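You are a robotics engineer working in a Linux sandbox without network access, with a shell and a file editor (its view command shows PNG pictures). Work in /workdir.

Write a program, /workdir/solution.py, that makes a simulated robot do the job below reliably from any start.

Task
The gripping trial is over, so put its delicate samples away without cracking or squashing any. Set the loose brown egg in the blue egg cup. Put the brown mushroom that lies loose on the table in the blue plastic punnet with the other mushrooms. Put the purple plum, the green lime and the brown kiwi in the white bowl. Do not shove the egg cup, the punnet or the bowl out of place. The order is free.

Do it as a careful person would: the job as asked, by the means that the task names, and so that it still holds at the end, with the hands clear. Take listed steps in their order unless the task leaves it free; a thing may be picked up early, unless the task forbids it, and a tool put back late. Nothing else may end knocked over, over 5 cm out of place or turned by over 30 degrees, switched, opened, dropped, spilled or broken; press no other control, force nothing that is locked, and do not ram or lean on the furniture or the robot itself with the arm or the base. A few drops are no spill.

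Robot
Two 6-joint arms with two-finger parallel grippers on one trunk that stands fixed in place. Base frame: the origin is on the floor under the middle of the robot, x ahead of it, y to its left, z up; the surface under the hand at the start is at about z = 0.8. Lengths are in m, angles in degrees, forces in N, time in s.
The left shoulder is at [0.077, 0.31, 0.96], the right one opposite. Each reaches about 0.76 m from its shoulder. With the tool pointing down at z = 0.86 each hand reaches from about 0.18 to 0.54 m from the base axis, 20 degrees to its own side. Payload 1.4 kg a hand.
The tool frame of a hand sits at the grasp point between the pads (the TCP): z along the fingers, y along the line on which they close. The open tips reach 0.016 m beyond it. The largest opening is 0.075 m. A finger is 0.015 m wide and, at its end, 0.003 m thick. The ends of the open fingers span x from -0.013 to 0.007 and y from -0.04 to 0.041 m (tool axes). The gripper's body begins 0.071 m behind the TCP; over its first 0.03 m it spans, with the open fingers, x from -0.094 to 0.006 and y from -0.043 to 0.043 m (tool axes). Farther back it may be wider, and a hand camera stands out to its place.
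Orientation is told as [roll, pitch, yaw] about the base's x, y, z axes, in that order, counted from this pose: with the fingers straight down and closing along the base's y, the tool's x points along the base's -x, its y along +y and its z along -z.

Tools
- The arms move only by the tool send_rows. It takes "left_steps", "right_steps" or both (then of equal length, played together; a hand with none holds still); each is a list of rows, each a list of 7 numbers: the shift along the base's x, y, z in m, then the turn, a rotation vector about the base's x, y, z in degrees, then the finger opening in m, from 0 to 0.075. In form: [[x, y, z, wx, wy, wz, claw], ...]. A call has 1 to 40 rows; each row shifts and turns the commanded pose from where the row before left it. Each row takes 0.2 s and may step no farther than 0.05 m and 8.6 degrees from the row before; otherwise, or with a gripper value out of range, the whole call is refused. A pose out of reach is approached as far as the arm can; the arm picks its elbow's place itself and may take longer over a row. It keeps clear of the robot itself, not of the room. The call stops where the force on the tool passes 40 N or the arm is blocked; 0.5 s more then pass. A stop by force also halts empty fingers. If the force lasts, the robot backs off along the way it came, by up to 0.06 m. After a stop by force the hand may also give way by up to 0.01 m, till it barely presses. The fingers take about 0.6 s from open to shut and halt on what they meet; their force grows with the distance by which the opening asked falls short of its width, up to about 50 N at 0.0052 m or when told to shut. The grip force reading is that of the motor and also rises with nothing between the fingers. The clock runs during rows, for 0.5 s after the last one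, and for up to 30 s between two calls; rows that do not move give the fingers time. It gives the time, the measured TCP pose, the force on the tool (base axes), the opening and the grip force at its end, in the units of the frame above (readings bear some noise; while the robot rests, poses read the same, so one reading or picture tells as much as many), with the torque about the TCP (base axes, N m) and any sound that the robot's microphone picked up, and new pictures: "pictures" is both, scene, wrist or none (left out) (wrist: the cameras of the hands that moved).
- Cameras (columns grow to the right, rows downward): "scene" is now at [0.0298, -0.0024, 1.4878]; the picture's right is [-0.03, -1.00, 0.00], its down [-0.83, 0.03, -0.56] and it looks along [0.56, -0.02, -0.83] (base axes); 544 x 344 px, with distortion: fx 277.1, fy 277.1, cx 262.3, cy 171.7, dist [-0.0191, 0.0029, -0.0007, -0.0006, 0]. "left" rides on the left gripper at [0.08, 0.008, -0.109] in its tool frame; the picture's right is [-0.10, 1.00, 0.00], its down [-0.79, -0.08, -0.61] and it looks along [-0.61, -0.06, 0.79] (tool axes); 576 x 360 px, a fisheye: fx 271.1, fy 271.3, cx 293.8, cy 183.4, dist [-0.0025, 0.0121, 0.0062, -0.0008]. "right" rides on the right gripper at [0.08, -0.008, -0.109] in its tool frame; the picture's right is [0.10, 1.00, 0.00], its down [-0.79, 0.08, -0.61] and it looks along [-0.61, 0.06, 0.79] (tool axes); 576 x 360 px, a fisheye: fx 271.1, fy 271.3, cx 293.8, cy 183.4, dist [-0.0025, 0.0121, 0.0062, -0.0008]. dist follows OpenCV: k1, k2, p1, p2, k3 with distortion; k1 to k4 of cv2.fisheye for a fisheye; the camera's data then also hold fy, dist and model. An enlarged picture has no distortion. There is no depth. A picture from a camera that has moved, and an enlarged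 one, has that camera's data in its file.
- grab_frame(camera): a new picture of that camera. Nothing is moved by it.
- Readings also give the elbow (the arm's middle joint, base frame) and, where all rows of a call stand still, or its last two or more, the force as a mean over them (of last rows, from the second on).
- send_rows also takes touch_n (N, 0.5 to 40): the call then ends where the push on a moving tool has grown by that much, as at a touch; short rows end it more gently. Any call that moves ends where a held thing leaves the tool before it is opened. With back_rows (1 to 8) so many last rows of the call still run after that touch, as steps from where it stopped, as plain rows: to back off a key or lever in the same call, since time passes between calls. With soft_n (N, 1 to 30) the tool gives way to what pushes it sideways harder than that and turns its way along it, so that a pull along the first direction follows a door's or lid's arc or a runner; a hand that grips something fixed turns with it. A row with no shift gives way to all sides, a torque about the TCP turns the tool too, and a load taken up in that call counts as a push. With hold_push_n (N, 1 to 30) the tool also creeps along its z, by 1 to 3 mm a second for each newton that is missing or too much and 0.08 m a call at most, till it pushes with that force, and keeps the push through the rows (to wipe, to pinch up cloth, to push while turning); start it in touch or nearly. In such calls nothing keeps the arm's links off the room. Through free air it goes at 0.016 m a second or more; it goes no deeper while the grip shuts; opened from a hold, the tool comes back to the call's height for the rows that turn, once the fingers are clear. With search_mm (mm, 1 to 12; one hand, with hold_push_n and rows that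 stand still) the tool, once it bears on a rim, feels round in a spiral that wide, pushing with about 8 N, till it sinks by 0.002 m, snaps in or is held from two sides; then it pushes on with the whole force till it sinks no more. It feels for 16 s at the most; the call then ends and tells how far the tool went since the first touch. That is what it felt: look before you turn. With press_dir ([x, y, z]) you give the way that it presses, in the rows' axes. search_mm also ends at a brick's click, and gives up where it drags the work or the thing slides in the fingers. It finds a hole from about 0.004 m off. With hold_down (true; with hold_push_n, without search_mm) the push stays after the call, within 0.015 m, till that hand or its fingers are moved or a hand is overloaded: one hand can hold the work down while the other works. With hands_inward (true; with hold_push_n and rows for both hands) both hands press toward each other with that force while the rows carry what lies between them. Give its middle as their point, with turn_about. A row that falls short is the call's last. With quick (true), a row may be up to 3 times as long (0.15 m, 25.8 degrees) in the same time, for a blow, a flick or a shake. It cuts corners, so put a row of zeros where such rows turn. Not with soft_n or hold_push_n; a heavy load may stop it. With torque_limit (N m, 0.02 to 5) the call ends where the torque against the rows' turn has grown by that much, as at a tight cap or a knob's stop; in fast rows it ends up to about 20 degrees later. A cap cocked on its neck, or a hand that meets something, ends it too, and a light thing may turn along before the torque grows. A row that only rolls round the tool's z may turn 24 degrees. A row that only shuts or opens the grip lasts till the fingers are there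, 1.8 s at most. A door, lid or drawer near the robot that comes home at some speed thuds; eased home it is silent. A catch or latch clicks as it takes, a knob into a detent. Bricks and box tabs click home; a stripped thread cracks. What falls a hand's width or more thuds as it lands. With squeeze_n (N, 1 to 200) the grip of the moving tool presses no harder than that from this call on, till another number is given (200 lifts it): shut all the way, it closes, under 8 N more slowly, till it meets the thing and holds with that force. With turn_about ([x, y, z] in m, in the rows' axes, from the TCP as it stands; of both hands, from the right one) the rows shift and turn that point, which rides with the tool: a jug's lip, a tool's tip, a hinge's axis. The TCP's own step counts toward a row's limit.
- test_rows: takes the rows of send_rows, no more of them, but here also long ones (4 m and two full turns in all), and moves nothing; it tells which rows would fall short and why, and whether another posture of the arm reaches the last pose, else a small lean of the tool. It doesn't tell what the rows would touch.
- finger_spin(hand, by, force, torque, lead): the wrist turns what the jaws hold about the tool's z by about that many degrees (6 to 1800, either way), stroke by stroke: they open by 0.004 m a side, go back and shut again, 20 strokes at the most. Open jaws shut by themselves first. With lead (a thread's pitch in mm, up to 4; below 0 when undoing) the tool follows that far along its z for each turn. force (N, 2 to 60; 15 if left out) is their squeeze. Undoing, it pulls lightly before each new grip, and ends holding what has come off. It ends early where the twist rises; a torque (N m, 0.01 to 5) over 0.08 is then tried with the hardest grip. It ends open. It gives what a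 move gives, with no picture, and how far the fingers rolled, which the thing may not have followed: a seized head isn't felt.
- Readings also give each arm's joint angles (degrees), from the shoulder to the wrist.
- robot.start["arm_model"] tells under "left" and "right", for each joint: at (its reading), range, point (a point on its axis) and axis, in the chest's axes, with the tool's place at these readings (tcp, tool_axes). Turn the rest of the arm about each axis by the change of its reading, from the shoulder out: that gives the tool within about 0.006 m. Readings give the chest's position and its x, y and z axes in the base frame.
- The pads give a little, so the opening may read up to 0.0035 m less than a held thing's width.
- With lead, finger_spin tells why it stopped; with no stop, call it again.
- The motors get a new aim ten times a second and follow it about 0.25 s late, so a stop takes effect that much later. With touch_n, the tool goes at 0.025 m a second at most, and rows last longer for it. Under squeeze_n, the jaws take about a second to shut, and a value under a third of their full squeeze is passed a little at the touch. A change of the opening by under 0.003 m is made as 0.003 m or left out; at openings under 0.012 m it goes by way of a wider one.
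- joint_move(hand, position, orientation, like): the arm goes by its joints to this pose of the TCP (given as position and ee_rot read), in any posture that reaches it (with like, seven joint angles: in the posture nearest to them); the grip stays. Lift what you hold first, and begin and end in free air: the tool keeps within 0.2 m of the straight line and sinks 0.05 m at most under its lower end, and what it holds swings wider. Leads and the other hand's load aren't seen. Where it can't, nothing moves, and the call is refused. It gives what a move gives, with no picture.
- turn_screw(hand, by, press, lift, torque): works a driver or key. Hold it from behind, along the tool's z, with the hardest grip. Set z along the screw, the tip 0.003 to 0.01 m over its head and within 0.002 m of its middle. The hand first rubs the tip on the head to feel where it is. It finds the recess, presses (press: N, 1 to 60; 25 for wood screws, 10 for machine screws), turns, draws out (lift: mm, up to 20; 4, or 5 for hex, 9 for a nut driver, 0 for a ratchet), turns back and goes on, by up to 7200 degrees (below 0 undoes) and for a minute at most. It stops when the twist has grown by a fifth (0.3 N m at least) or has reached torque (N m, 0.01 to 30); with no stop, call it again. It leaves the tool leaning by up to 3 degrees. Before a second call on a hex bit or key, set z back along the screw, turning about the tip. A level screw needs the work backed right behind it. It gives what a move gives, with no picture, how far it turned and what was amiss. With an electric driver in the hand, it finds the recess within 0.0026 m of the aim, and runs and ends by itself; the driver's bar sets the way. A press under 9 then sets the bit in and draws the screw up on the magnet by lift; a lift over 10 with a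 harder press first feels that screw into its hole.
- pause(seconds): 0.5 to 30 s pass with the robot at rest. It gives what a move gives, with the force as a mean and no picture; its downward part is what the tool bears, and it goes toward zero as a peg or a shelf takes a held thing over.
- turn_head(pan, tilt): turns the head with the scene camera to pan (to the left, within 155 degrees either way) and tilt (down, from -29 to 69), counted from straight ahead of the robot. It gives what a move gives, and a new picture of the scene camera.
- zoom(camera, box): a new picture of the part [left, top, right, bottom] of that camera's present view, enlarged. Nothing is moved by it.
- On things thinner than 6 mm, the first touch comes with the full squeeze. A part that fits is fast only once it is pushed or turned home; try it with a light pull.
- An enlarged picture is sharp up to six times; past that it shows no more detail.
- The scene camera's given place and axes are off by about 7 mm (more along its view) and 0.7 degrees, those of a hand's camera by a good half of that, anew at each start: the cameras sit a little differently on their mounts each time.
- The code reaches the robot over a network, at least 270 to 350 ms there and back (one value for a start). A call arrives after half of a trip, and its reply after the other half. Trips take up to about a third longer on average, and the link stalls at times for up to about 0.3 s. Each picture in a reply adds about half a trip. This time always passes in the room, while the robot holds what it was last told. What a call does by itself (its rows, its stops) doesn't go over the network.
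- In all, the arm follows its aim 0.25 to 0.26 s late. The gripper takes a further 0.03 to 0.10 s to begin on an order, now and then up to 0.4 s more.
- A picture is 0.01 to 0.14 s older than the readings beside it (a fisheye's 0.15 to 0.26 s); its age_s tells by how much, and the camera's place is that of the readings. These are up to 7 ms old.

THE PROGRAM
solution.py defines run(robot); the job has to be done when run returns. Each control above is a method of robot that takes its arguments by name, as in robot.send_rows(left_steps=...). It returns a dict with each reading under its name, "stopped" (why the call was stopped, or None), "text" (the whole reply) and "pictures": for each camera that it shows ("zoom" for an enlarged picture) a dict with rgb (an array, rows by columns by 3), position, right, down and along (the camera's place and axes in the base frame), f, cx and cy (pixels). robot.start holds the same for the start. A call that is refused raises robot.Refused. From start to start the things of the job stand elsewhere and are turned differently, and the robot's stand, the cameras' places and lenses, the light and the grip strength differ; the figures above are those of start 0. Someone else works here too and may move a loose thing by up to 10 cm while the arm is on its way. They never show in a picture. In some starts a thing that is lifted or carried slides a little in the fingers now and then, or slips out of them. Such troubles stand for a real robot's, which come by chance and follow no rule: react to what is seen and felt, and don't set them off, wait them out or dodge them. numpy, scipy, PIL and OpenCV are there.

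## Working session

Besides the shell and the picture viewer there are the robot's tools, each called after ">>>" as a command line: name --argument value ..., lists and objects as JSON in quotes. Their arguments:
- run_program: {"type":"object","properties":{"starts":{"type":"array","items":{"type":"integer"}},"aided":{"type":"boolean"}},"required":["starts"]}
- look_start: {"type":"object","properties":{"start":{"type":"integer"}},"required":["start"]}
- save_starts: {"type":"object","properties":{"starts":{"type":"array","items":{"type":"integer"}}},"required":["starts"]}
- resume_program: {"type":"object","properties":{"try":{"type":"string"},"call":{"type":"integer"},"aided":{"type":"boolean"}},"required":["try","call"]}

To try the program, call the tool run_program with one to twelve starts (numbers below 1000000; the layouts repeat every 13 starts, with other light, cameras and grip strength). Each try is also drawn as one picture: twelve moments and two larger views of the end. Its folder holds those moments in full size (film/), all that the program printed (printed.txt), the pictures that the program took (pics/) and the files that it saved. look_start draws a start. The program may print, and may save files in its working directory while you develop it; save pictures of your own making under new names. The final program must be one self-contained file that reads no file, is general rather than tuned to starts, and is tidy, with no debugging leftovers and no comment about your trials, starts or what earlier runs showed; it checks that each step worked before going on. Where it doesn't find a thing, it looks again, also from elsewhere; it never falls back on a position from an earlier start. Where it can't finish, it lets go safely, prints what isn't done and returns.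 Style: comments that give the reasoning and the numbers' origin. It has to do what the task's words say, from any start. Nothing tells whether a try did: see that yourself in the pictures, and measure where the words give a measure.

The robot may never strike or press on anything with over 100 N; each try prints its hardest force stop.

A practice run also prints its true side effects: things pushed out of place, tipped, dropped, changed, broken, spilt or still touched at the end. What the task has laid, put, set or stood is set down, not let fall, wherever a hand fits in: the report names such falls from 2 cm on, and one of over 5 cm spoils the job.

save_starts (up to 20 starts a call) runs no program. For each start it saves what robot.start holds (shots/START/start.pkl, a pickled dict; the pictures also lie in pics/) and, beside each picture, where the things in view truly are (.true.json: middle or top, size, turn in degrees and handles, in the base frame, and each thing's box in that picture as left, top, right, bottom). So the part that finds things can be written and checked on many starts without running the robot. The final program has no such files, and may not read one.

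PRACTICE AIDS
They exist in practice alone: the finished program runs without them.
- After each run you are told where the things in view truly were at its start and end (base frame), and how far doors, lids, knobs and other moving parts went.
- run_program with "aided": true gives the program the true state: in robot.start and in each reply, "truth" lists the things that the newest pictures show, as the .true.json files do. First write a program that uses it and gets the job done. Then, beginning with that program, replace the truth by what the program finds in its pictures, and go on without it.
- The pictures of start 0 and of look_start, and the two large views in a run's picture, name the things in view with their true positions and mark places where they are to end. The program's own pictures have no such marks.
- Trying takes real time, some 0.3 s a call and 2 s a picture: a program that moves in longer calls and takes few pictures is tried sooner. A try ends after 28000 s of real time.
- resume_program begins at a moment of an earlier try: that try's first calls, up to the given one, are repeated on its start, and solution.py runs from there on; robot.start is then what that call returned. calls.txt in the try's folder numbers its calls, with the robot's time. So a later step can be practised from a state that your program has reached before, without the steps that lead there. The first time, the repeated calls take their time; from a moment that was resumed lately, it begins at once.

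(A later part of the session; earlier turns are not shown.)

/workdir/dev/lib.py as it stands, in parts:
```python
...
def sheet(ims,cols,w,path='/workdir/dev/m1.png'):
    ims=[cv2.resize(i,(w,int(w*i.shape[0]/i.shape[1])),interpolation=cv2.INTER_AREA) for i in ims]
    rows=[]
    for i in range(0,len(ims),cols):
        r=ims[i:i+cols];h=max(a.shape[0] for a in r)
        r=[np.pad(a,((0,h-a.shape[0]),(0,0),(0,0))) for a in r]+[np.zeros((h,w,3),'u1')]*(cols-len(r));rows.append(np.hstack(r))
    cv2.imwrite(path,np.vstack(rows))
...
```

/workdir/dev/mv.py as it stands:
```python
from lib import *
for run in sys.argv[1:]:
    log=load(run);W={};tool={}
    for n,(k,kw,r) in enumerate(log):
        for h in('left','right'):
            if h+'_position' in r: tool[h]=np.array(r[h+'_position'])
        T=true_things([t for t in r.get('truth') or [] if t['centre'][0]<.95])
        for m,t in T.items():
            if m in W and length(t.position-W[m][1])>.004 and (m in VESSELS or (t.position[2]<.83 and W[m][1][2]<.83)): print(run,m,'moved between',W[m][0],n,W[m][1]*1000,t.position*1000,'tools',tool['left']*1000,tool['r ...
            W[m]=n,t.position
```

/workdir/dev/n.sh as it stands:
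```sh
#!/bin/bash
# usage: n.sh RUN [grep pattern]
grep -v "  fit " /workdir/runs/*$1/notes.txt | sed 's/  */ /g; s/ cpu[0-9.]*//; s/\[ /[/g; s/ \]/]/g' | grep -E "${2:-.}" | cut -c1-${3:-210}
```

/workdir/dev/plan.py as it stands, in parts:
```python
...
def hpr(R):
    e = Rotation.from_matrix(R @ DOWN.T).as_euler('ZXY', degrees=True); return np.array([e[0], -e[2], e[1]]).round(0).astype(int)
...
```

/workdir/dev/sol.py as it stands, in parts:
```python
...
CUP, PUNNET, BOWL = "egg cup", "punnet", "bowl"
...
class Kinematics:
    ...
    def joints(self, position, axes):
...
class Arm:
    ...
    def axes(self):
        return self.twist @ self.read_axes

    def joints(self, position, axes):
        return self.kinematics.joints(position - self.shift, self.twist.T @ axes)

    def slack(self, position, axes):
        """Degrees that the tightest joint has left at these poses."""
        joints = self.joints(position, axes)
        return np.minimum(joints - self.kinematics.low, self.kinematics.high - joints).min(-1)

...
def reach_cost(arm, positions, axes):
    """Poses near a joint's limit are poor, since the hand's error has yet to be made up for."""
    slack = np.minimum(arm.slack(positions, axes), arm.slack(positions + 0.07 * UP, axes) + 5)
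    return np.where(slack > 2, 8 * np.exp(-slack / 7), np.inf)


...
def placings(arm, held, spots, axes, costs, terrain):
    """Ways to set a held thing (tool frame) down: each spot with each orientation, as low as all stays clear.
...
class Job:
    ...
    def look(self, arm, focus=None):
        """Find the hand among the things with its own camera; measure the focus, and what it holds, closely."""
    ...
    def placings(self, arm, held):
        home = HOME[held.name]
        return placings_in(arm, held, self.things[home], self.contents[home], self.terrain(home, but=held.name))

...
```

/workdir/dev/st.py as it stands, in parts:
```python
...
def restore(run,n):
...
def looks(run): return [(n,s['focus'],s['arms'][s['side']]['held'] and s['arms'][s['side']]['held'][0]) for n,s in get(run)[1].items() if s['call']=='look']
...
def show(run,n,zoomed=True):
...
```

>>> run_program --starts '[11,12,14,16]' --aided true

```text
start 11: the program ran to its end; ended at 262 s after 142 calls; force stops 0; side effects: none; picture: runs/012_start11/film.png
truly, at the start (base frame, m): egg middle [0.613, 0.182, 0.825], turned -68.0 degrees; egg cup middle [0.6, 0.29, 0.831], turned 50.0 degrees; brown mushroom middle [0.474, 0.111, 0.819], turned -130.0 degrees; mushroom punnet middle [0.588, 0.069, 0.825], turned -90.0 degrees; plum middle [0.561, -0.411, 0.827]; cereal bowl middle [0.578, -0.16, 0.834], turned -90.0 degrees; lime middle [0.456, -0.344, 0.824]; kiwi middle [0.448, -0.156, 0.823]; small brown mushroom middle [0.566, 0.132, 0.82], turned 109.0 degrees; white mushroom middle [0.608, 0.104, 0.819], turned 10.0 degrees; small brown mushroom middle [0.593, 0.045, 0.82], turned 43.0 degrees; small brown mushroom middle [0.562, 0.008, 0.821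], turned -50.0 degrees; white mushroom middle [0.63, 0.039, 0.818], turned -133.0 degrees
truly, at the end (base frame, m): egg middle [0.599, 0.291, 0.868], turned -67.0 degrees; egg cup middle [0.6, 0.29, 0.831], turned 50.0 degrees; brown mushroom middle [0.571, 0.076, 0.824], turned -150.0 degrees; mushroom punnet middle [0.588, 0.068, 0.825], turned -90.0 degrees; plum middle [0.582, -0.196, 0.844]; cereal bowl middle [0.578, -0.16, 0.834], turned -90.0 degrees; lime middle [0.543, -0.162, 0.846]; kiwi middle [0.598, -0.145, 0.836]; force gauge middle [0.511, -0.93, 1.042], slid to -0.0 (shut 0.0, open 0.065)
truly, parts that move: force gauge slides from 0 (shut) to 65 (open) mm: -0 at the start, -0 to -0 on the way, -0 at the end; left soft finger upper link turns from 0 (shut) to 40 (open) degrees: -0.1 at the start, -0.1 to -0.1 on the way, -0.1 at the end; left soft finger tip turns from 0 (shut) to 40 (open) degrees: -0 at the start, -0 to -0 on the way, -0 at the end; left soft finger lower link turns from 0 (shut) to 40 (open) degrees: -0.1 at the start, -0.1 to -0.1 on the way, -0.1 at the end; left soft finger root turns from 0 (shut) to 40 (open) degrees: -0.2 at the start, -0.2 to -0.2 on the way, -0.2 at the end; air pump switch slides from 0 (shut) to 16 (open) mm: 0 at the start, 0 to 0 on the way, 0 at the end; right soft finger tip turns from 0 (shut) to 40 (open) degrees: -0 at the start, -0 to -0 on the way, -0 at the end; right soft finger upper link turns from 0 (shut) to 40 (open) degrees: -0.1 at the start, -0.1 to -0.1 on the way, -0.1 at the end
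the kiwi is in the bowl
the lime is in the bowl
the plum is in the bowl
the mushroom is in the punnet
the egg is in the egg cup

start 12: the program ran to its end; ended at 351 s after 175 calls; force stops 0; side effects: none; picture: runs/012_start12/film.png
truly, at the start (base frame, m): egg middle [0.512, 0.29, 0.819], turned -53.0 degrees; egg cup middle [0.592, 0.368, 0.831], turned 10.0 degrees; brown mushroom middle [0.376, 0.091, 0.819], turned 5.0 degrees; mushroom punnet middle [0.593, 0.07, 0.825], turned -90.0 degrees; plum middle [0.624, -0.33, 0.827]; cereal bowl middle [0.6, -0.124, 0.834], turned 2.0 degrees; lime middle [0.462, -0.33, 0.824]; kiwi middle [0.459, 0.047, 0.823]; small brown mushroom middle [0.568, 0.009, 0.821], turned -50.0 degrees; small brown mushroom middle [0.598, 0.045, 0.82], turned 42.0 degrees; white mushroom middle [0.635, 0.04, 0.818], turned -132.0 degrees
truly, at the end (base frame, m): egg middle [0.592, 0.368, 0.859], turned -121.0 degrees; egg cup middle [0.592, 0.368, 0.831], turned 10.0 degrees; brown mushroom middle [0.572, 0.084, 0.823], turned 46.0 degrees; mushroom punnet middle [0.593, 0.07, 0.825], turned -90.0 degrees; plum middle [0.581, -0.091, 0.852]; cereal bowl middle [0.6, -0.124, 0.834], turned 2.0 degrees; lime middle [0.567, -0.139, 0.852]; kiwi middle [0.616, -0.121, 0.833]; force gauge middle [0.511, -0.93, 1.042], slid to -0.0 (shut 0.0, open 0.065)
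truly, parts that move: gauge power key slides from 0 (shut) to 2 (open) mm: -0 at the start, -0 to -0 on the way, -0 at the end; force gauge slides from 0 (shut) to 65 (open) mm: -0 at the start, -0 to -0 on the way, -0 at the end; left soft finger tip turns from 0 (shut) to 40 (open) degrees: -0 at the start, -0 to -0 on the way, -0 at the end; left soft finger upper link turns from 0 (shut) to 40 (open) degrees: -0.1 at the start, -0.1 to -0.1 on the way, -0.1 at the end; left soft finger lower link turns from 0 (shut) to 40 (open) degrees: -0.1 at the start, -0.1 to -0.1 on the way, -0.1 at the end; left soft finger root turns from 0 (shut) to 40 (open) degrees: -0.2 at the start, -0.2 to -0.2 on the way, -0.2 at the end; air pump switch slides from 0 (shut) to 16 (open) mm: 0 at the start, 0 to 0 on the way, 0 at the end
the egg cup is not where it was; looking again
the kiwi is in the bowl
the lime is in the bowl
the plum is in the bowl
the mushroom is in the punnet
the egg is in the egg cup

start 14: the program ran to its end; ended at 268 s after 150 calls; force stops 0; side effects: kiwi was let fall 3 cm into its place; picture: runs/012_start14/film.png
truly, at the start (base frame, m): egg middle [0.606, 0.235, 0.819], turned 65.0 degrees; egg cup middle [0.597, 0.389, 0.831], turned -69.0 degrees; brown mushroom middle [0.554, 0.007, 0.819], turned 30.0 degrees; mushroom punnet middle [0.687, 0.12, 0.825], turned -90.0 degrees; plum middle [0.641, -0.36, 0.827]; cereal bowl middle [0.677, -0.11, 0.834], turned -90.0 degrees; lime middle [0.586, -0.282, 0.824]; kiwi middle [0.502, -0.09, 0.823]; small brown mushroom middle [0.665, 0.183, 0.82], turned 109.0 degrees; white mushroom middle [0.707, 0.155, 0.819], turned 10.0 degrees; small brown mushroom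 middle [0.662, 0.059, 0.821], turned -50.0 degrees; small brown mushroom middle [0.692, 0.095, 0.82], turned 42.0 degrees; white mushroom middle [0.729, 0.09, 0.818], turned -132.0 degrees
truly, at the end (base frame, m): egg middle [0.597, 0.39, 0.859], turned -34.0 degrees; egg cup middle [0.597, 0.39, 0.831], turned -70.0 degrees; brown mushroom middle [0.665, 0.13, 0.823], turned 54.0 degrees; mushroom punnet middle [0.687, 0.12, 0.825], turned -90.0 degrees; plum middle [0.635, -0.103, 0.866]; cereal bowl middle [0.677, -0.11, 0.834], turned -90.0 degrees; lime middle [0.676, -0.078, 0.839]; kiwi middle [0.675, -0.127, 0.832]; gauge power key middle [0.578, -0.864, 0.995], slid to -0.0 (shut 0.0, open 0.002); force gauge middle [0.611, -0.88, 1.042], slid to -0.0 (shut 0.0, open 0.065)
truly, parts that move: gauge power key slides from 0 (shut) to 2 (open) mm: -0 at the start, -0 to -0 on the way, -0 at the end; force gauge slides from 0 (shut) to 65 (open) mm: -0 at the start, -0 to -0 on the way, -0 at the end; left soft finger upper link turns from 0 (shut) to 40 (open) degrees: -0.1 at the start, -0.1 to -0.1 on the way, -0.1 at the end; left soft finger tip turns from 0 (shut) to 40 (open) degrees: -0 at the start, -0 to -0 on the way, -0 at the end; left soft finger lower link turns from 0 (shut) to 40 (open) degrees: -0.1 at the start, -0.1 to -0.1 on the way, -0.1 at the end; left soft finger root turns from 0 (shut) to 40 (open) degrees: -0.2 at the start, -0.2 to -0.2 on the way, -0.2 at the end; right soft finger tip turns from 0 (shut) to 40 (open) degrees: -0 at the start, -0 to -0 on the way, -0 at the end; air pump switch slides from 0 (shut) to 16 (open) mm: 0 at the start, 0 to 0 on the way, 0 at the end
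the kiwi is in the bowl
the lime is in the bowl
the plum is in the bowl
the mushroom is in the punnet
the egg is in the egg cup

start 16: the program ran to its end; ended at 296 s after 166 calls; force stops 0; side effects: none; picture: runs/012_start16/film.png
truly, at the start (base frame, m): egg middle [0.626, 0.366, 0.82], turned -94.0 degrees; egg cup middle [0.639, 0.443, 0.831], turned -119.0 degrees; brown mushroom middle [0.525, 0.214, 0.819], turned -180.0 degrees; mushroom punnet middle [0.64, 0.151, 0.825], turned -90.0 degrees; plum middle [0.664, -0.316, 0.827]; cereal bowl middle [0.63, -0.079, 0.834], turned -90.0 degrees; lime middle [0.505, -0.101, 0.824]; kiwi middle [0.513, 0.046, 0.823]; small brown mushroom middle [0.618, 0.214, 0.82], turned 109.0 degrees; white mushroom middle [0.66, 0.186, 0.819], turned 10.0 degrees; small brown mushroom middle [0.645, 0.126, 0.82], turned 42.0 degrees; small brown mushroom middle [0.615, 0.09, 0.821], turned -50.0 degrees; white mushroom middle [0.682, 0.121, 0.818], turned -132.0 degrees
truly, at the end (base frame, m): egg middle [0.639, 0.443, 0.86], turned 136.0 degrees; egg cup middle [0.639, 0.443, 0.831], turned -119.0 degrees; brown mushroom middle [0.611, 0.161, 0.823], turned -157.0 degrees; mushroom punnet middle [0.64, 0.151, 0.825], turned -90.0 degrees; plum middle [0.592, -0.069, 0.855]; cereal bowl middle [0.63, -0.079, 0.834], turned -90.0 degrees; lime middle [0.615, -0.113, 0.845]; kiwi middle [0.645, -0.068, 0.834]; force gauge middle [0.611, -0.88, 1.042], slid to -0.0 (shut 0.0, open 0.065)
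truly, parts that move: force gauge slides from 0 (shut) to 65 (open) mm: -0 at the start, -0 to -0 on the way, -0 at the end; gauge zero key slides from 0 (shut) to 2 (open) mm: -0 at the start, -0 to -0 on the way, -0 at the end; left soft finger upper link turns from 0 (shut) to 40 (open) degrees: -0.1 at the start, -0.1 to -0.1 on the way, -0.1 at the end; left soft finger tip turns from 0 (shut) to 40 (open) degrees: -0 at the start, -0 to -0 on the way, -0 at the end; left soft finger lower link turns from 0 (shut) to 40 (open) degrees: -0.1 at the start, -0.1 to -0.1 on the way, -0.1 at the end; left soft finger root turns from 0 (shut) to 40 (open) degrees: -0.2 at the start, -0.2 to -0.2 on the way, -0.2 at the end; air pump switch slides from 0 (shut) to 16 (open) mm: 0 at the start, 0 to 0 on the way, 0 at the end; gauge power key slides from 0 (shut) to 2 (open) mm: -0 at the start, -0 to -0 on the way, -0 at the end
the bowl is not where it was; looking again
the kiwi is in the bowl
the lime is in the bowl
the plum is in the bowl
the mushroom is in the punnet
the egg is in the egg cup
```

```bash
cd /workdir; for r in 012_start11 012_start12 012_start14 012_start16; do echo == $r; dev/n.sh $r 'release|inspect (egg|bowl hand)|!|vacancy|real' 190; done; cd dev; python mv.py 012_start12; python mv.py 012_start16; python ev.py 012_start11 012_start12 012_start14 012_start16
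```

```text
== 012_start11
#16 inspect egg cup head 0 0.0
 release [598.8 -163.2 840.3] h16/d-23 err[-4.2 -10.2 -0.7] true [603. -153. 841.] None
#38 inspect bowl hand 1 False kiwi[25.6 6.6 35.7]err[2.6 0.6 -0.3]
 release [545.9 -180.9 854.3] h29/d-15 err[-0.1 -7.9 -1.7] true [546. -173. 856.] None
#63 inspect bowl hand 2 False kiwi[28.8 9.9 36.]err[5.8 1.9 -0.] lime[-24.6 -6.8 43.7]err[7.4 3.2 -4.3]
 vacancy head bowl 0.15
 release [605.1 -199.3 871.7] h-87/d57 err[0.1 -10.3 -0.3] true [605. -189. 872.] None
#85 inspect bowl hand 3 False kiwi[26.4 14.6 36.9]err[6.4 -0.4 0.9] plum[1.6 -35.1 46.7]err[-2.4 0.9 2.7] lime[-24.6 -6.8 43.7]err[10.4 -4.8 -2.3]
 release [564. 68.3 831.7] h-22/d-31 err[-4. -6.7 -3.1] true [568. 75. 834.8] 13
 release [593.8 283.9 874.8] h-68/d-81 err[-8.2 -5.1 -4.2] true [602. 289. 879.] 2
#142 inspect egg cup head 1 1.0 egg[0. 0. 68.]err[1. -1. 0.]
real 407
== 012_start12
#16 inspect egg cup head 0 0.0
 release [620.1 -102.3 844.7] h48/d-26 err[3.1 6.7 -2.3] true [617. -109. 847.] None
#39 inspect bowl hand 1 False kiwi[12.1 7.9 33.1]err[0.1 -0.1 0.1]
 release [568.1 -131.2 862.] h-162/d22 err[5.1 4.8 -2.] true [563. -136. 864.] None
#66 inspect bowl hand 2 False kiwi[19.6 4.8 34.2]err[4.6 -0.2 1.2] lime[-29. -18.5 53.]err[4. -0.5 0.]
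 vacancy head bowl 0.12
 vacancy head bowl 0.14
 vacancy head bowl 0.13
 vacancy head bowl 0.14
 release [589.6 -81.3 864.9] h138/d70 err[3.6 6.7 -1.1] true [586. -88. 866.] None
#91 inspect bowl hand 3 False plum[-19.5 34.8 55.2]err[-0.5 1.8 3.2] kiwi[19.6 4.8 34.2]err[3.6 1.8 1.2] lime[-29. -18.5 53.]err[4. -3.5 1.]
 release [566.8 81.6 829.] h40/d-16 err[0.8 -2.4 -1.8] true [566. 84. 830.8] 18
#134 ! look the egg cup is not where it was
#134 ! approach the egg cup is not where it was
 !! step the egg cup is not where it was
 release [470.5 276.7 824.3] h97/d11 err[-1.5 8.7 -2.7] true [472. 268. 827.] 100
 release [599.1 375.9 872.6] h150/d81 err[0.1 10.9 2.6] true [599. 365. 870.] 171
#175 inspect egg cup head 1 1.0 egg[0. 0. 68.]err[0. 0. 9.]
real 526
== 012_start14
#16 inspect egg cup head 0 0.0
 vacancy head lime 0.12
 vacancy head lime 0.24
 release [643.7 -120.6 859.8] h15/d-25 err[-4.3 -5.6 -1.2] true [648. -115. 861.] None
#39 inspect bowl hand 1 False kiwi[-14.8 -2. 33.4]err[-7.8 -2. 2.4]
 vacancy head bowl 0.14
 vacancy head bowl 0.14
 release [667.1 -85.4 876.2] h38/d-18 err[-0.9 -6.4 0.2] true [668. -79. 876.] None
#68 inspect bowl hand 2 False kiwi[-4.6 -13.8 33.2]err[0.4 1.2 1.2] lime[-3.9 33.3 42.3]err[-1.9 -0.7 1.3]
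 vacancy head bowl 0.1
 vacancy head bowl 0.16
 vacancy head bowl 0.13
 vacancy head bowl 0.16
 release [634.3 -111.4 879.2] h70/d69 err[2.3 -8.4 0.2] true [632. -103. 879.] None
#93 inspect bowl hand 3 False kiwi[-13.3 -2.5 36.9]err[-11.3 14.5 4.9] plum[-45.4 4. 71.8]err[-3.4 -3. 5.8] lime[-3.9 33.3 42.3]err[-2.9 1.3 3.3]
 vacancy head bowl 0.16
 vacancy head bowl 0.18
 release [652.7 120.8 839.7] h23/d-6 err[-8.3 -9.2 -2.1] true [661. 130. 841.8] 9
 release [586.7 381.9 868.7] h42/d86 err[-10.3 -10.1 0.7] true [597. 392. 868.] 177
#150 inspect egg cup head 1 1.0 egg[0. 0. 68.]err[0. 0. 9.]
real 413
== 012_start16
#16 inspect egg cup head 0 0.0
 release [654.2 -66. 847.5] h-155/d3 err[1.2 0. -1.5] true [653. -66. 849.] None
#43 inspect bowl hand 1 False kiwi[14.6 9.6 34.2]err[-0.4 -0.4 0.2]
 release [608.8 -91.5 868.7] h28/d-21 err[10.8 -0.5 0.7] true [598. -91. 868.] None
#69 inspect bowl hand 2 False kiwi[12.5 8.3 34.5]err[-2.5 -1.7 0.5] lime[-15.3 -34.8 51.2]err[0.7 0.2 5.2]
 vacancy head bowl 0.13
 vacancy head bowl 0.16
 vacancy hand bowl 0.23
 vacancy head bowl 0.16
 vacancy hand bowl 0.33
 vacancy head bowl 0.11
 vacancy head bowl 0.16
#85 ! look the bowl is not where it was
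#85 ! approach the bowl is not where it was
#85 ! take the bowl is not where it was
 !! step the bowl is not where it was
 vacancy head bowl 0.13
 vacancy head bowl 0.17
 vacancy hand bowl 0.19
 vacancy head bowl 0.1
 vacancy head bowl 0.17
 release [599.6 -66.9 870.] h25/d86 err[11.6 0.1 -1.] true [588. -67. 871.] None
#113 inspect bowl hand 3 False kiwi[19.7 11.4 34.8]err[4.7 0.4 0.8] lime[-6. -44.3 49.3]err[9. -10.3 4.3] plum[-32.4 4.7 59.3]err[5.6 -5.3 4.3]
 vacancy hand bowl 0.14
 vacancy head bowl 0.13
 vacancy head bowl 0.15
 release [615.9 163.5 828.5] h25/d-35 err[8.9 2.5 -3.3] true [607. 161. 831.8] 13
 release [640.2 452. 877.] h-50/d85 err[2.2 6. 2.] true [638. 446. 875.] 172
#166 inspect egg cup head 1 1.0 egg[0. 0. 68.]err[0. 0. 8.]
real 451
012_start12 egg moved between 144 145 [472. 268. 827.] [469. 267. 819.] tools [470.4 271.5 827.4] [ 256.8 -616.2  983.3]
012_start16 lime moved between 56 57 [ 505. -101.  824.] [ 507. -105.  824.] tools [259.4 621.2 982.9] [ 502.3 -107.4  815. ]
012_start12 133 the egg cup is not where it was {'egg cup': '-', 'egg': 'T60'}
012_start16 83 the bowl is not where it was {'plum': 'T80'}
egg 8 [-2.5 -0.9  0.1] [2.6 1.  2.5]
kiwi 4 [-3.1 -0.9 -1.1] [2.5 1.  0.4]
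lime 4 [ 1.1 -1.4 -0.6] [1.  0.9 0.6]
mushroom 8 [ 2.3 -1.5 -3.3] [2.1 1.7 1.1]
plum 4 [ 0.9 -0.3 -0.2] [0.8 0.9 0.9]
tr bowl 24 1.0 ; tr egg 11 1.0 ; tr egg cup 8 0.75 ; tr eggH 8 1.0 ; tr kiwi 9 1.0 ; tr kiwiH 4 1.0 ; tr lime 9 1.0 ; tr limeH 4 1.0 ; tr mushroom 8 1.0 ; tr mushroomH 8 1.0 ; tr plum 10 1.0 ; tr plumH 4 1.0 ; tr punnet 8 1.0 ; 
```

View /workdir/runs/012_start14/film.png

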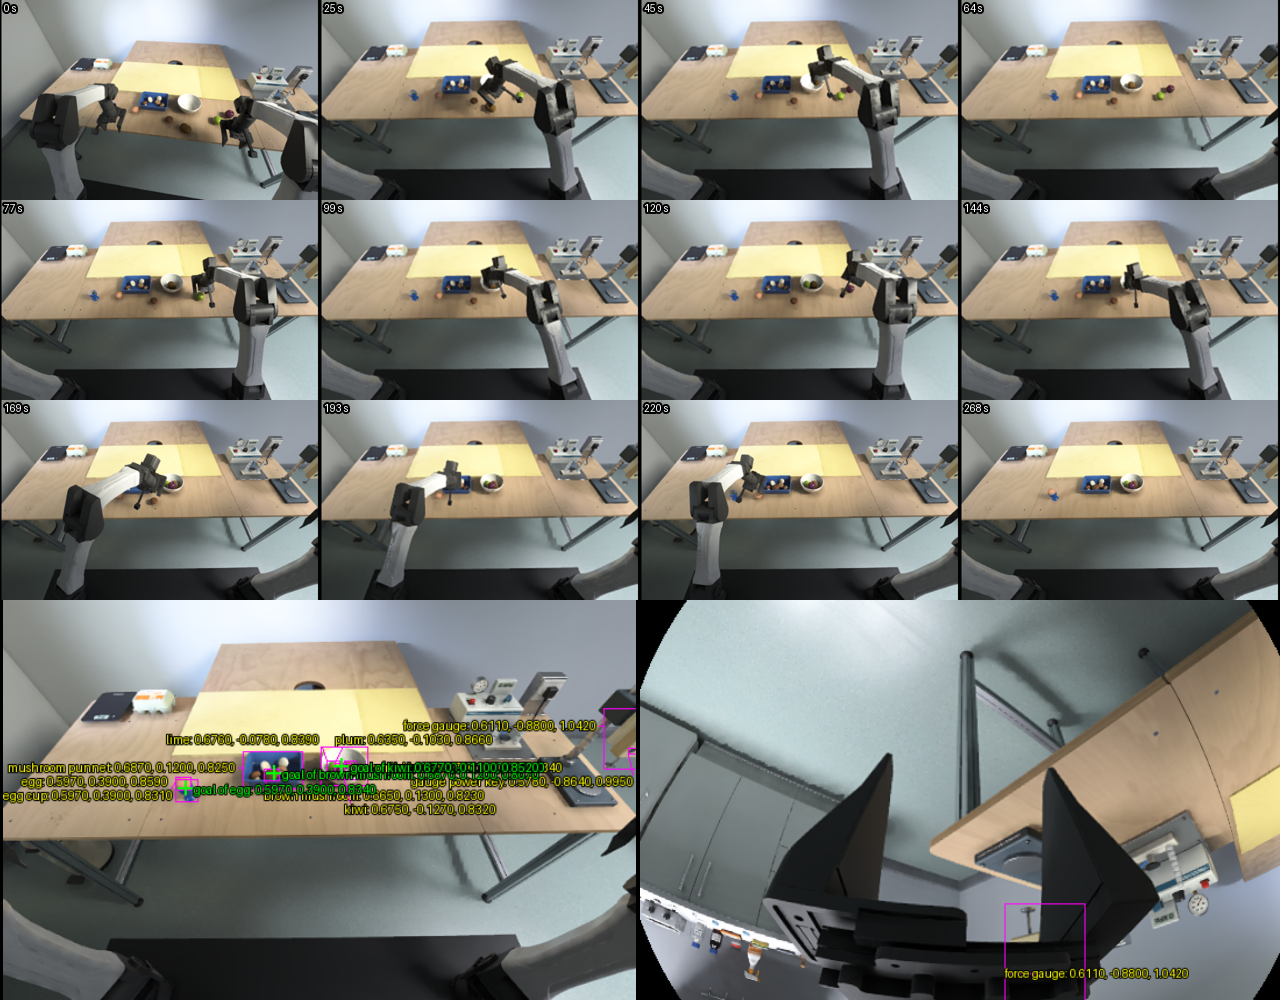

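```bash
cd /workdir; dev/n.sh 012_start14 . 200 | sed -n 13,42p; cd dev; python st.py 012_start12:133,162,167
```

```text
 cost left kiwi 68.3
 cost right kiwi 9.7
 vacancy head lime 0.12
#20 t=25 look right kiwi at[488.5 -108.2 903.8][54. 18. -0.] shift[-3.1 -2.6 2.1] twist[2.1 -1.8 -0.7] h53/d1 err[-2.3 -6.6 -1.8]
 vacancy head lime 0.24
#24 t=29 look right kiwi at[497. -100.9 860.3][55. 15. -0.] shift[-2.9 -2.8 1.1] twist[2. -1.9 -0.7] h52/d0 err[-1.7 -5.4 -0.1]
#25 t=34 ARRIVED kiwi at[497.2 -99.7 824.][55. 20. 0.]
#28 TOOK kiwi opening 0.0493 held [-5.4 0. 0.8]
#31 t=45 look right bowl at[610.7 -130.2 934.6][18. 44. -0.] shift[-6.8 -2.3 5.4] twist[2.7 -3.3 0.5] h0/d-0 err[-3.2 -4. 0.] held[-2.9 -0. 1.4] err[-4.4 -6.3 -0.4]
#32 t=50 ARRIVED bowl at[640.8 -121.5 858.8][17. 44. -0.]
 release [643.7 -120.6 859.8] h15/d-25 err[-4.3 -5.6 -1.2] true [648. -115. 861.] None
#38 t=56 look right bowl at[617.1 -128.7 938.8][16. 44. -0.] shift[-5.2 -3.3 5.6] twist[2.6 -3.3 -0.2] h0/d-0 err[-2.8 -2.4 0.1]
#39 inspect bowl hand 1 False kiwi[-14.8 -2. 33.4]err[-7.8 -2. 2.4]
#41 t=65 SURVEY done ['kiwi'] {'punnet': 5, 'bowl': 1, 'egg cup': 0}
 cost left lime inf
 cost right lime 17.6
#45 t=71 look right lime at[566.6 -302.1 905.9][5. 30. -1.] shift[-1.4 -10.7 5.3] twist[1.9 -3.3 -0.3] h12/d8 err[-3.8 0.2 -1.1]
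 vacancy head bowl 0.14
#49 t=75 look right lime at[577.8 -279.4 859.2][5. 30. 0.] shift[-1.7 -8.8 5.] twist[2. -3.3 -0.5] h12/d7 err[-0.5 -9. -0.6]
 vacancy head bowl 0.14
#53 t=78 look right lime at[580.2 -289.6 859.2][5. 30. 0.] shift[-1.4 -8. 4.8] twist[1.9 -3.3 -0.3] h12/d7 err[-0.9 -9.5 -0.7]
#54 t=82 ARRIVED lime at[581.8 -293.1 827.1][5. 30. -0.]
#57 TOOK lime opening 0.0452 held [-4.1 0. 1.6]
#60 t=93 look right bowl at[632.7 -103. 959.7][33. 52. 2.] shift[-5.1 -7.9 7.3] twist[2.9 -2.3 0.6] h0/d-0 err[-1.4 -4.6 0.1] held[-7.4 0.8 3.] err[-0.9 -6.7 -0.3]
#61 t=99 ARRIVED bowl at[661.7 -89.7 872.3][32. 52. 0.]
 release [667.1 -85.4 876.2] h38/d-18 err[-0.9 -6.4 0.2] true [668. -79. 876.] None
#67 t=104 look right bowl at[636.2 -104.2 957.9][32. 52. 0.] shift[-5.5 -6.4 7.7] twist[2.9 -2.2 0.9] h0/d-0 err[-1.7 -6.3 0.1]
#68 inspect bowl hand 2 False kiwi[-4.6 -13.8 33.2]err[0.4 1.2 1.2] lime[-3.9 33.3 42.3]err[-1.9 -0.7 1.3]
#70 t=114 SURVEY done ['kiwi', 'lime'] {'punnet': 5, 'bowl': 2, 'egg cup': 0}
 cost left plum infTraceback (most recent call last):
  File "/workdir/dev/st.py", line 51, in <module>
    for n in ns.split(','): ims+=show(run,int(n))
                                 ~~~~^^^^^^^^^^^^
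  File "/workdir/dev/st.py", line 35, in show
    job,arm,focus=restore(run,n);log=get(run)[0];SHOW.clear();msg=''
                  ~~~~~~~^^^^^^^
  File "/workdir/dev/st.py", line 18, in restore
    log,S,job=get(run);s=S[n];job.robot.n0=job.robot.n=n
                         ~^^^
KeyError: 162
```

View /workdir/dev/m1.png

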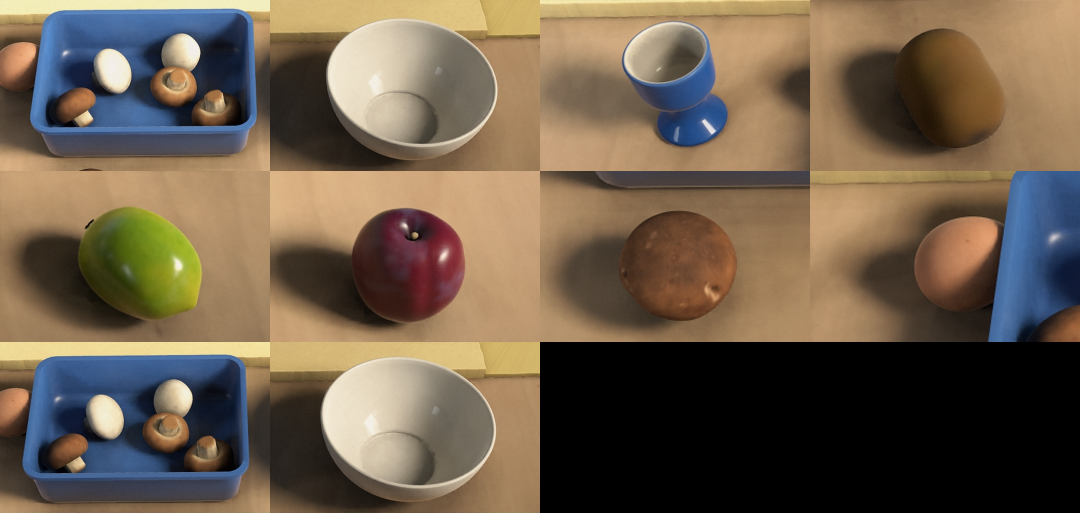

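```bash
cd /workdir/dev; cat > p1.py <<'EOF'
from st import *
from plan import hpr
run,n=sys.argv[1],int(sys.argv[2])
job,arm,f=restore(run,n);job.look(arm,f)
P=job.placings(arm,arm.held);v=job.things[f]
mid=P.positions+P.axes@arm.held.position-v.position
sl=arm.slack(P.positions,P.axes)
for i in list(np.argsort(P.costs)[:4])+list(np.argsort(mid[:,2]+P.costs*.0005)[:6]): print(hpr(P.axes[i]),mid[i]*1000,'cost %.1f slack %.1f reach %.1f'%(P.costs[i],sl[i],reach_cost(arm,P.positions[i],P.axes[i])),arm.joints(P.positions[i],P.axes[i]))
print(arm.kinematics.low,arm.kinematics.high,arm.kinematics.kink)
EOF
python p1.py 012_start14 30; python p1.py 012_start14 59;python -c "
from st import *
print(looks('012_start12')[-8:])"; python st.py 012_start12:133
```

```text
[ 2 52  0] [-24.  -0.  58.] cost 11.3 slack 29.6 reach 0.2 [ 21.1  55.3  63.4  15.  -16.2  11.5]
[32 52  0] [-18. -12.  59.] cost 11.6 slack 28.7 reach 0.3 [ 13.8  55.4  62.5  15.7  12.6 -12.4]
[17 52  0] [-24.  -6.  60.] cost 11.6 slack 33.7 reach 0.1 [17.5 53.  67.4 11.7 -1.9 -0.4]
[17 52  0] [-18.  -6.  57.] cost 12.0 slack 31.1 reach 0.2 [17.3 54.7 64.9 12.5 -1.7 -0.6]
[17 52  0] [ 6.  6. 50.] cost 17.8 slack 16.2 reach 2.8 [17.8 63.3 49.9 18.8 -2.  -0.3]
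[17 52  0] [ 6. -0. 50.] cost 18.3 slack 17.5 reach 2.1 [17.2 62.7 51.2 18.2 -1.6 -0.7]
[17 52  0] [12. -6. 52.] cost 16.7 slack 14.4 reach 4.4 [16.4 64.  48.1 19.9 -1.  -1.2]
[17 52  0] [ 6. 12. 52.] cost 16.7 slack 14.6 reach 4.2 [18.4 63.9 48.4 19.9 -2.5  0.1]
[17 52  0] [ 6. -6. 52.] cost 17.1 slack 18.4 reach 1.8 [16.6 61.9 52.2 18.  -1.2 -1.1]
[17 52  0] [ 0. 12. 53.] cost 15.3 slack 18.5 reach 1.8 [18.6 61.8 52.2 18.1 -2.6  0.2]
[-100.   -88.    33.7  -88.   -88.  -118. ] [100. 118. 175.  88.  88. 118.] 13.742417099794565
[32 52  0] [-6. 30. 76.] cost 17.1 slack 18.2 reach 2.7 [18.2 59.9 52.  20.1  8.9 -9.7]
[17 52  0] [ 18. -24.  75.] cost 17.1 slack 16.7 reach 3.7 [15.1 61.  50.5 19.4 -0.5 -2.4]
[ 2 52  0] [ 12. -30.  76.] cost 17.3 slack 18.8 reach 2.3 [ 17.6  59.9  52.5  19.4 -14.2   8.7]
[32 52  0] [-12.  30.  77.] cost 17.3 slack 21.8 reach 1.3 [18.3 57.9 55.5 18.5  8.8 -9.6]
[17 52  0] [ 24. -24.  72.] cost 18.4 slack 12.9 reach inf [14.9 63.3 46.7 20.9 -0.4 -2.5]
[32 52  0] [ 0. 36. 73.] cost 18.7 slack 13.3 reach inf [18.5 62.8 47.1 22.1  8.6 -9.4]
[ 2 52  0] [ 18. -30.  74.] cost 18.0 slack 15.1 reach 5.4 [ 17.4  62.   48.8  20.9 -14.1   8.5]
[17 52  0] [ 6. 30. 74.] cost 18.3 slack 13.0 reach inf [20.7 63.  46.7 21.3 -4.8  1.3]
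[17 52  0] [ 18. -24.  75.] cost 17.1 slack 16.7 reach 3.7 [15.1 61.  50.5 19.4 -0.5 -2.4]
[17 52  0] [ 0. 30. 75.] cost 17.5 slack 16.9 reach 3.5 [20.9 60.9 50.7 19.5 -4.9  1.5]
[-100.   -88.    33.7  -88.   -88.  -118. ] [100. 118. 175.  88.  88. 118.] 13.742417099794565
[(124, 'egg', None), (133, 'egg cup', 'egg'), (138, None, 'egg'), (141, None, 'egg'), (151, 'egg', None), (155, 'egg', None), (163, 'egg cup', 'egg'), (166, 'egg cup', 'egg')]
```

View /workdir/dev/m1.png

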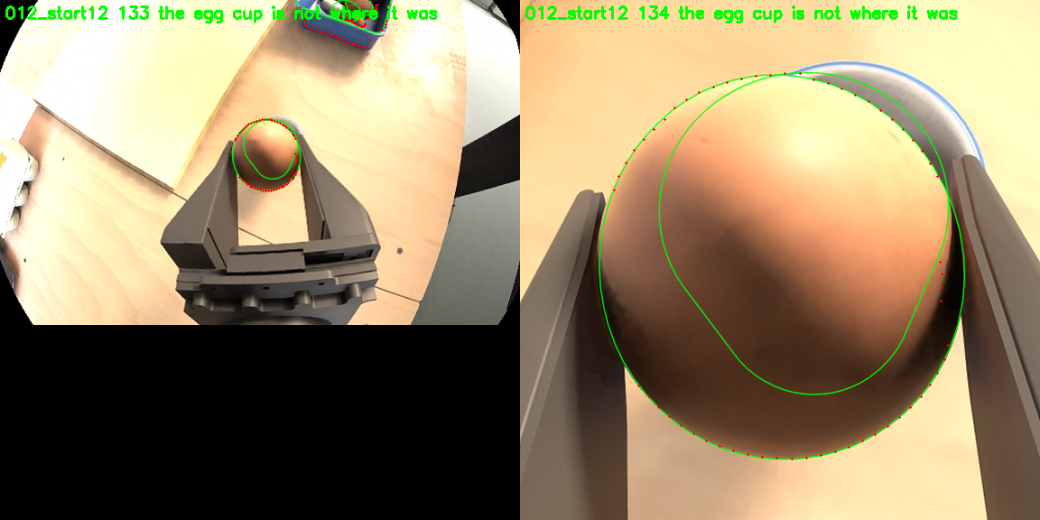

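```bash
cd /workdir; for r in 012_start11 012_start12 012_start14 012_start16; do dev/n.sh $r 'look left egg cup' 200; done; cd dev; python - <<'EOF'
from st import *
ims=[]
for r in ('012_start11','012_start12','012_start14','012_start16'):
    for n,f,h in [l for l in looks(r) if l[1]==CUP][-2:]: ims+=show(r,n)[1:]
sheet(ims,4,290)
EOF
```

```text
#131 t=242 look left egg cup at[594. 304.6 936.7][110. -59. 2.] shift[-0.8 -20. -11.7] twist[0.3 3.4 -1.2] h0/d-0 err[-5.4 -4.3 -0.] held[-4.6 -1.1 6.9] err[-7. -4.3 -3.9]
#135 t=247 look left egg cup at[591. 289.9 898.1][109. -58. 1.] shift[-0.4 -17.4 -11.8] twist[0.3 3.4 -1.1] h0/d-0 err[-5.9 -5.6 -0.] held[-6.3 -1.2 6.9] err[-6.1 -4.2 -3.9]
#164 t=331 look left egg cup at[549.8 388.2 954.6][-12. 65. -0.] shift[-4.6 10.3 1.7] twist[-0.2 -3.1 -1.6] h0/d-0 err[6.6 7.6 0.] held[2.6 -0.1 5.9] err[-0. 9.2 -1.2]
#167 t=335 look left egg cup at[594. 379.4 900.6][-12. 66. 0.] shift[-4.4 11.4 5.3] twist[0.2 -3.4 -1.5] h0/d-0 err[6.7 7. -0.1] held[2.3 -0.3 6.] err[0.4 8.2 2.]
#134 t=239 look left egg cup at[578.9 350.3 948.6][-102. -54. -1.] shift[-10.3 -7.6 -2.3] twist[0.1 0.1 -0.1] h0/d-0 err[-9.8 -8.6 -0.] held[-12.8 -1.6 3.6] err[-9.9 -11.9 2.2]
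#138 t=244 look left egg cup at[589.7 384. 906.5][-101. -57. 1.] shift[-9.4 -7.4 -2.3] twist[-0.8 0.3 -0.1] h0/d-0 err[-10.3 -8.7 -0.] held[-12.9 -1.7 3.6] err[-10.6 -9.7 1.7]
#155 t=275 look left egg cup at[630.2 430.9 933.1][-106. -37. 9.] shift[3.2 11.6 -14.1] twist[-1.9 1.7 0.2] h0/d-0 err[3.5 7.1 -0.] held[-0.5 -1.1 6.9] err[3. 4.5 2.2]
#158 t=278 look left egg cup at[642.4 446.6 907.7][-106. -38. 10.] shift[4.5 10.2 -14.1] twist[-2. 1.6 0.1] h0/d-0 err[2. 8.6 -0.] held[-0.5 -1.5 7.] err[2. 6.4 1.7]
```

View /workdir/dev/m1.png

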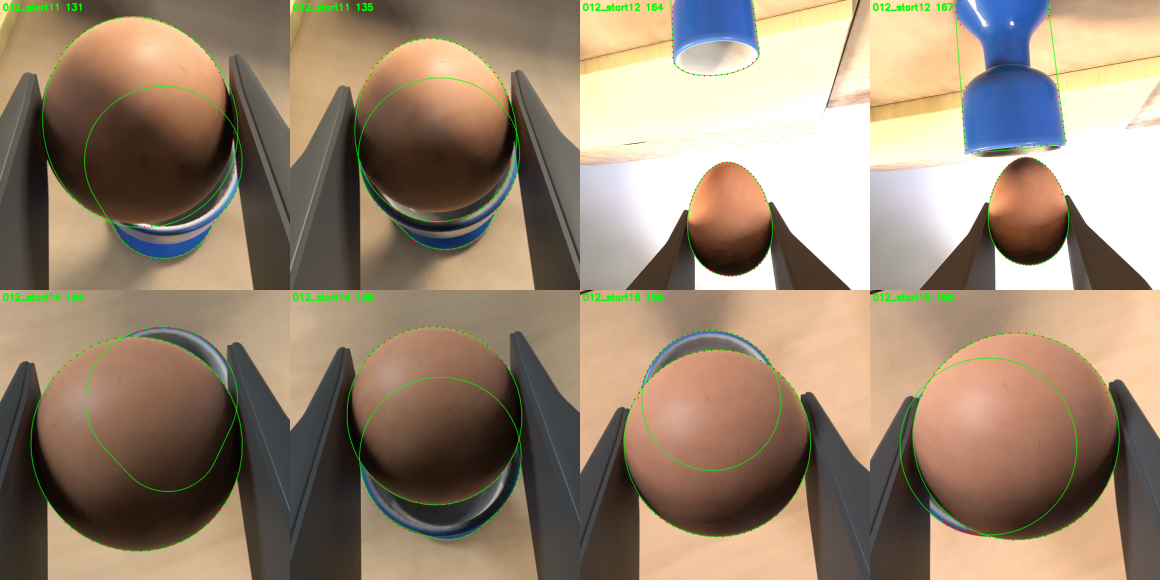

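```bash
cd /workdir/dev; cat bw.py; python bw.py v
```

```text
from plan import *
out=[]
for k in range(13):
    job=job_of(k);job.contents[BOWL]=[];s=f'{k}';H=[]
    for i,name in enumerate((KIWI,LIME,PLUM)):
        c=[job.cost_with(a,name) for a in job.arms];arm=job.arms[np.argmin(c)]
        P,A=job.grasps(arm,name).best('');held=job.things.pop(name).into(P,A)
        P2,A2=job.placings(arm,held).best('');t=held.out_of(P2,A2).into(job.things[BOWL].position,np.eye(3));p=t.position.copy()
        if i==0: t.position=np.r_[p[:2]*min(1,.019/(length(p[:2])+1e-9)),.034];t.axes=turn(np.arctan2(t.axes[1,0],t.axes[0,0])*UP)
        else:
            T=Terrain([Thing(BOWL,TABLE*UP)]+[x.out_of(TABLE*UP,np.eye(3)) for x in job.contents[BOWL]],TABLE*UP);g=grid(.046,.046,.002);g=g[length(g)<.047]
            z=np.arange(.03,.1,.001);rest=z[(T.distance(g[:,None]+(z+TABLE)[:,None]*UP)>=.0235).argmax(1)]
            j=(rest+.3*length(g[:,:2]-p[:2])).argmin();t.position=np.r_[g[j,:2],rest[j]]
        job.contents[BOWL].append(t);H.append((p[2],t.position[2]))
        s+=f' | {arm.side[0]}{hpr(A2)[:2]} {(p*1000).round().astype(int)}>{(t.position*1000).round().astype(int)}'
    out.append(H)
    if 'v' in sys.argv: print(s)
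out=np.array(out)*1000;print('release',out[...,0].mean(0),'rest',out[...,1].mean(0),out[...,1].max(0),'drop',(out[...,0]-out[...,1]).mean(0),(out[...,0]-out[...,1]).max(0))
0 | r[12 36] [24  6 42]>[18  5 34] | r[-3 28] [-36  -6  60]>[-36  -6  47] | r[-48  44] [ 18 -36  69]>[ 14 -40  57]
1 | r[17 52] [24  6 44]>[18  5 34] | r[ 2 44] [-36   0  62]>[-36  -6  47] | r[ 2 52] [  6 -30  79]>[  2 -42  55]
2 | r[22 52] [24 12 48]>[17  8 34] | r[37 36] [-30 -24  59]>[-32 -18  47] | r[-8 52] [ 18 -30  74]>[ 18 -36  57]
3 | r[36 52] [24 12 49]>[17  8 34] | r[ 6 36] [-36  -6  61]>[-36  -8  47] | r[-9 52] [ 18 -30  74]>[  8 -40  53]
4 | r[54 36] [12 18 40]>[11 16 34] | r[39 20] [-30 -24  61]>[-30 -24  49] | r[-36  52] [ 24 -30  62]>[ 24 -32  55]
5 | l[-34  52] [ 24 -18  44]>[ 15 -11  34] | r[-4 36] [-36   6  61]>[-38   6  49] | r[56 52] [18 36 63]>[20 36 55]
6 | r[17 44] [24  6 41]>[18  5 34] | r[17 20] [-36 -12  60]>[-36 -10  47] | r[77 52] [ 0 42 69]>[-12  40  55]
7 | r[ 7 52] [24  6 42]>[18  5 34] | r[22 44] [-30 -18  60]>[-34 -16  47] | r[22 52] [-18  30  74]>[-22  34  57]
8 | r[31 36] [18 12 40]>[16 11 34] | r[ 1 36] [-36  -6  59]>[-38  -6  49] | r[-59  52] [  6 -36  66]>[  6 -40  53]
9 | l[-55  44] [ 12 -18  40]>[ 11 -16  34] | r[104  52] [-12  36  59]>[-16  34  47] | r[29 20] [-36 -18  66]>[-40 -12  55]
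10 | r[14 52] [24  6 42]>[18  5 34] | r[-1 44] [-36   0  60]>[-36  -6  45] | r[-1 52] [  6 -30  78]>[  2 -42  55]
11 | r[15 44] [24  6 41]>[18  5 34] | r[ 0 28] [-36  -6  60]>[-36  -6  45] | r[75 44] [-12  36  69]>[-16  38  57]
12 | r[33 44] [18 12 40]>[16 11 34] | r[33 36] [-30 -18  59]>[-32 -18  47] | r[-42  52] [ 18 -36  67]>[ 18 -38  57]
release [42.5 60.1 70. ] rest [34.  47.2 55.5] [34. 49. 57.] drop [ 8.5 12.9 14.5] [15. 15. 24.]
```

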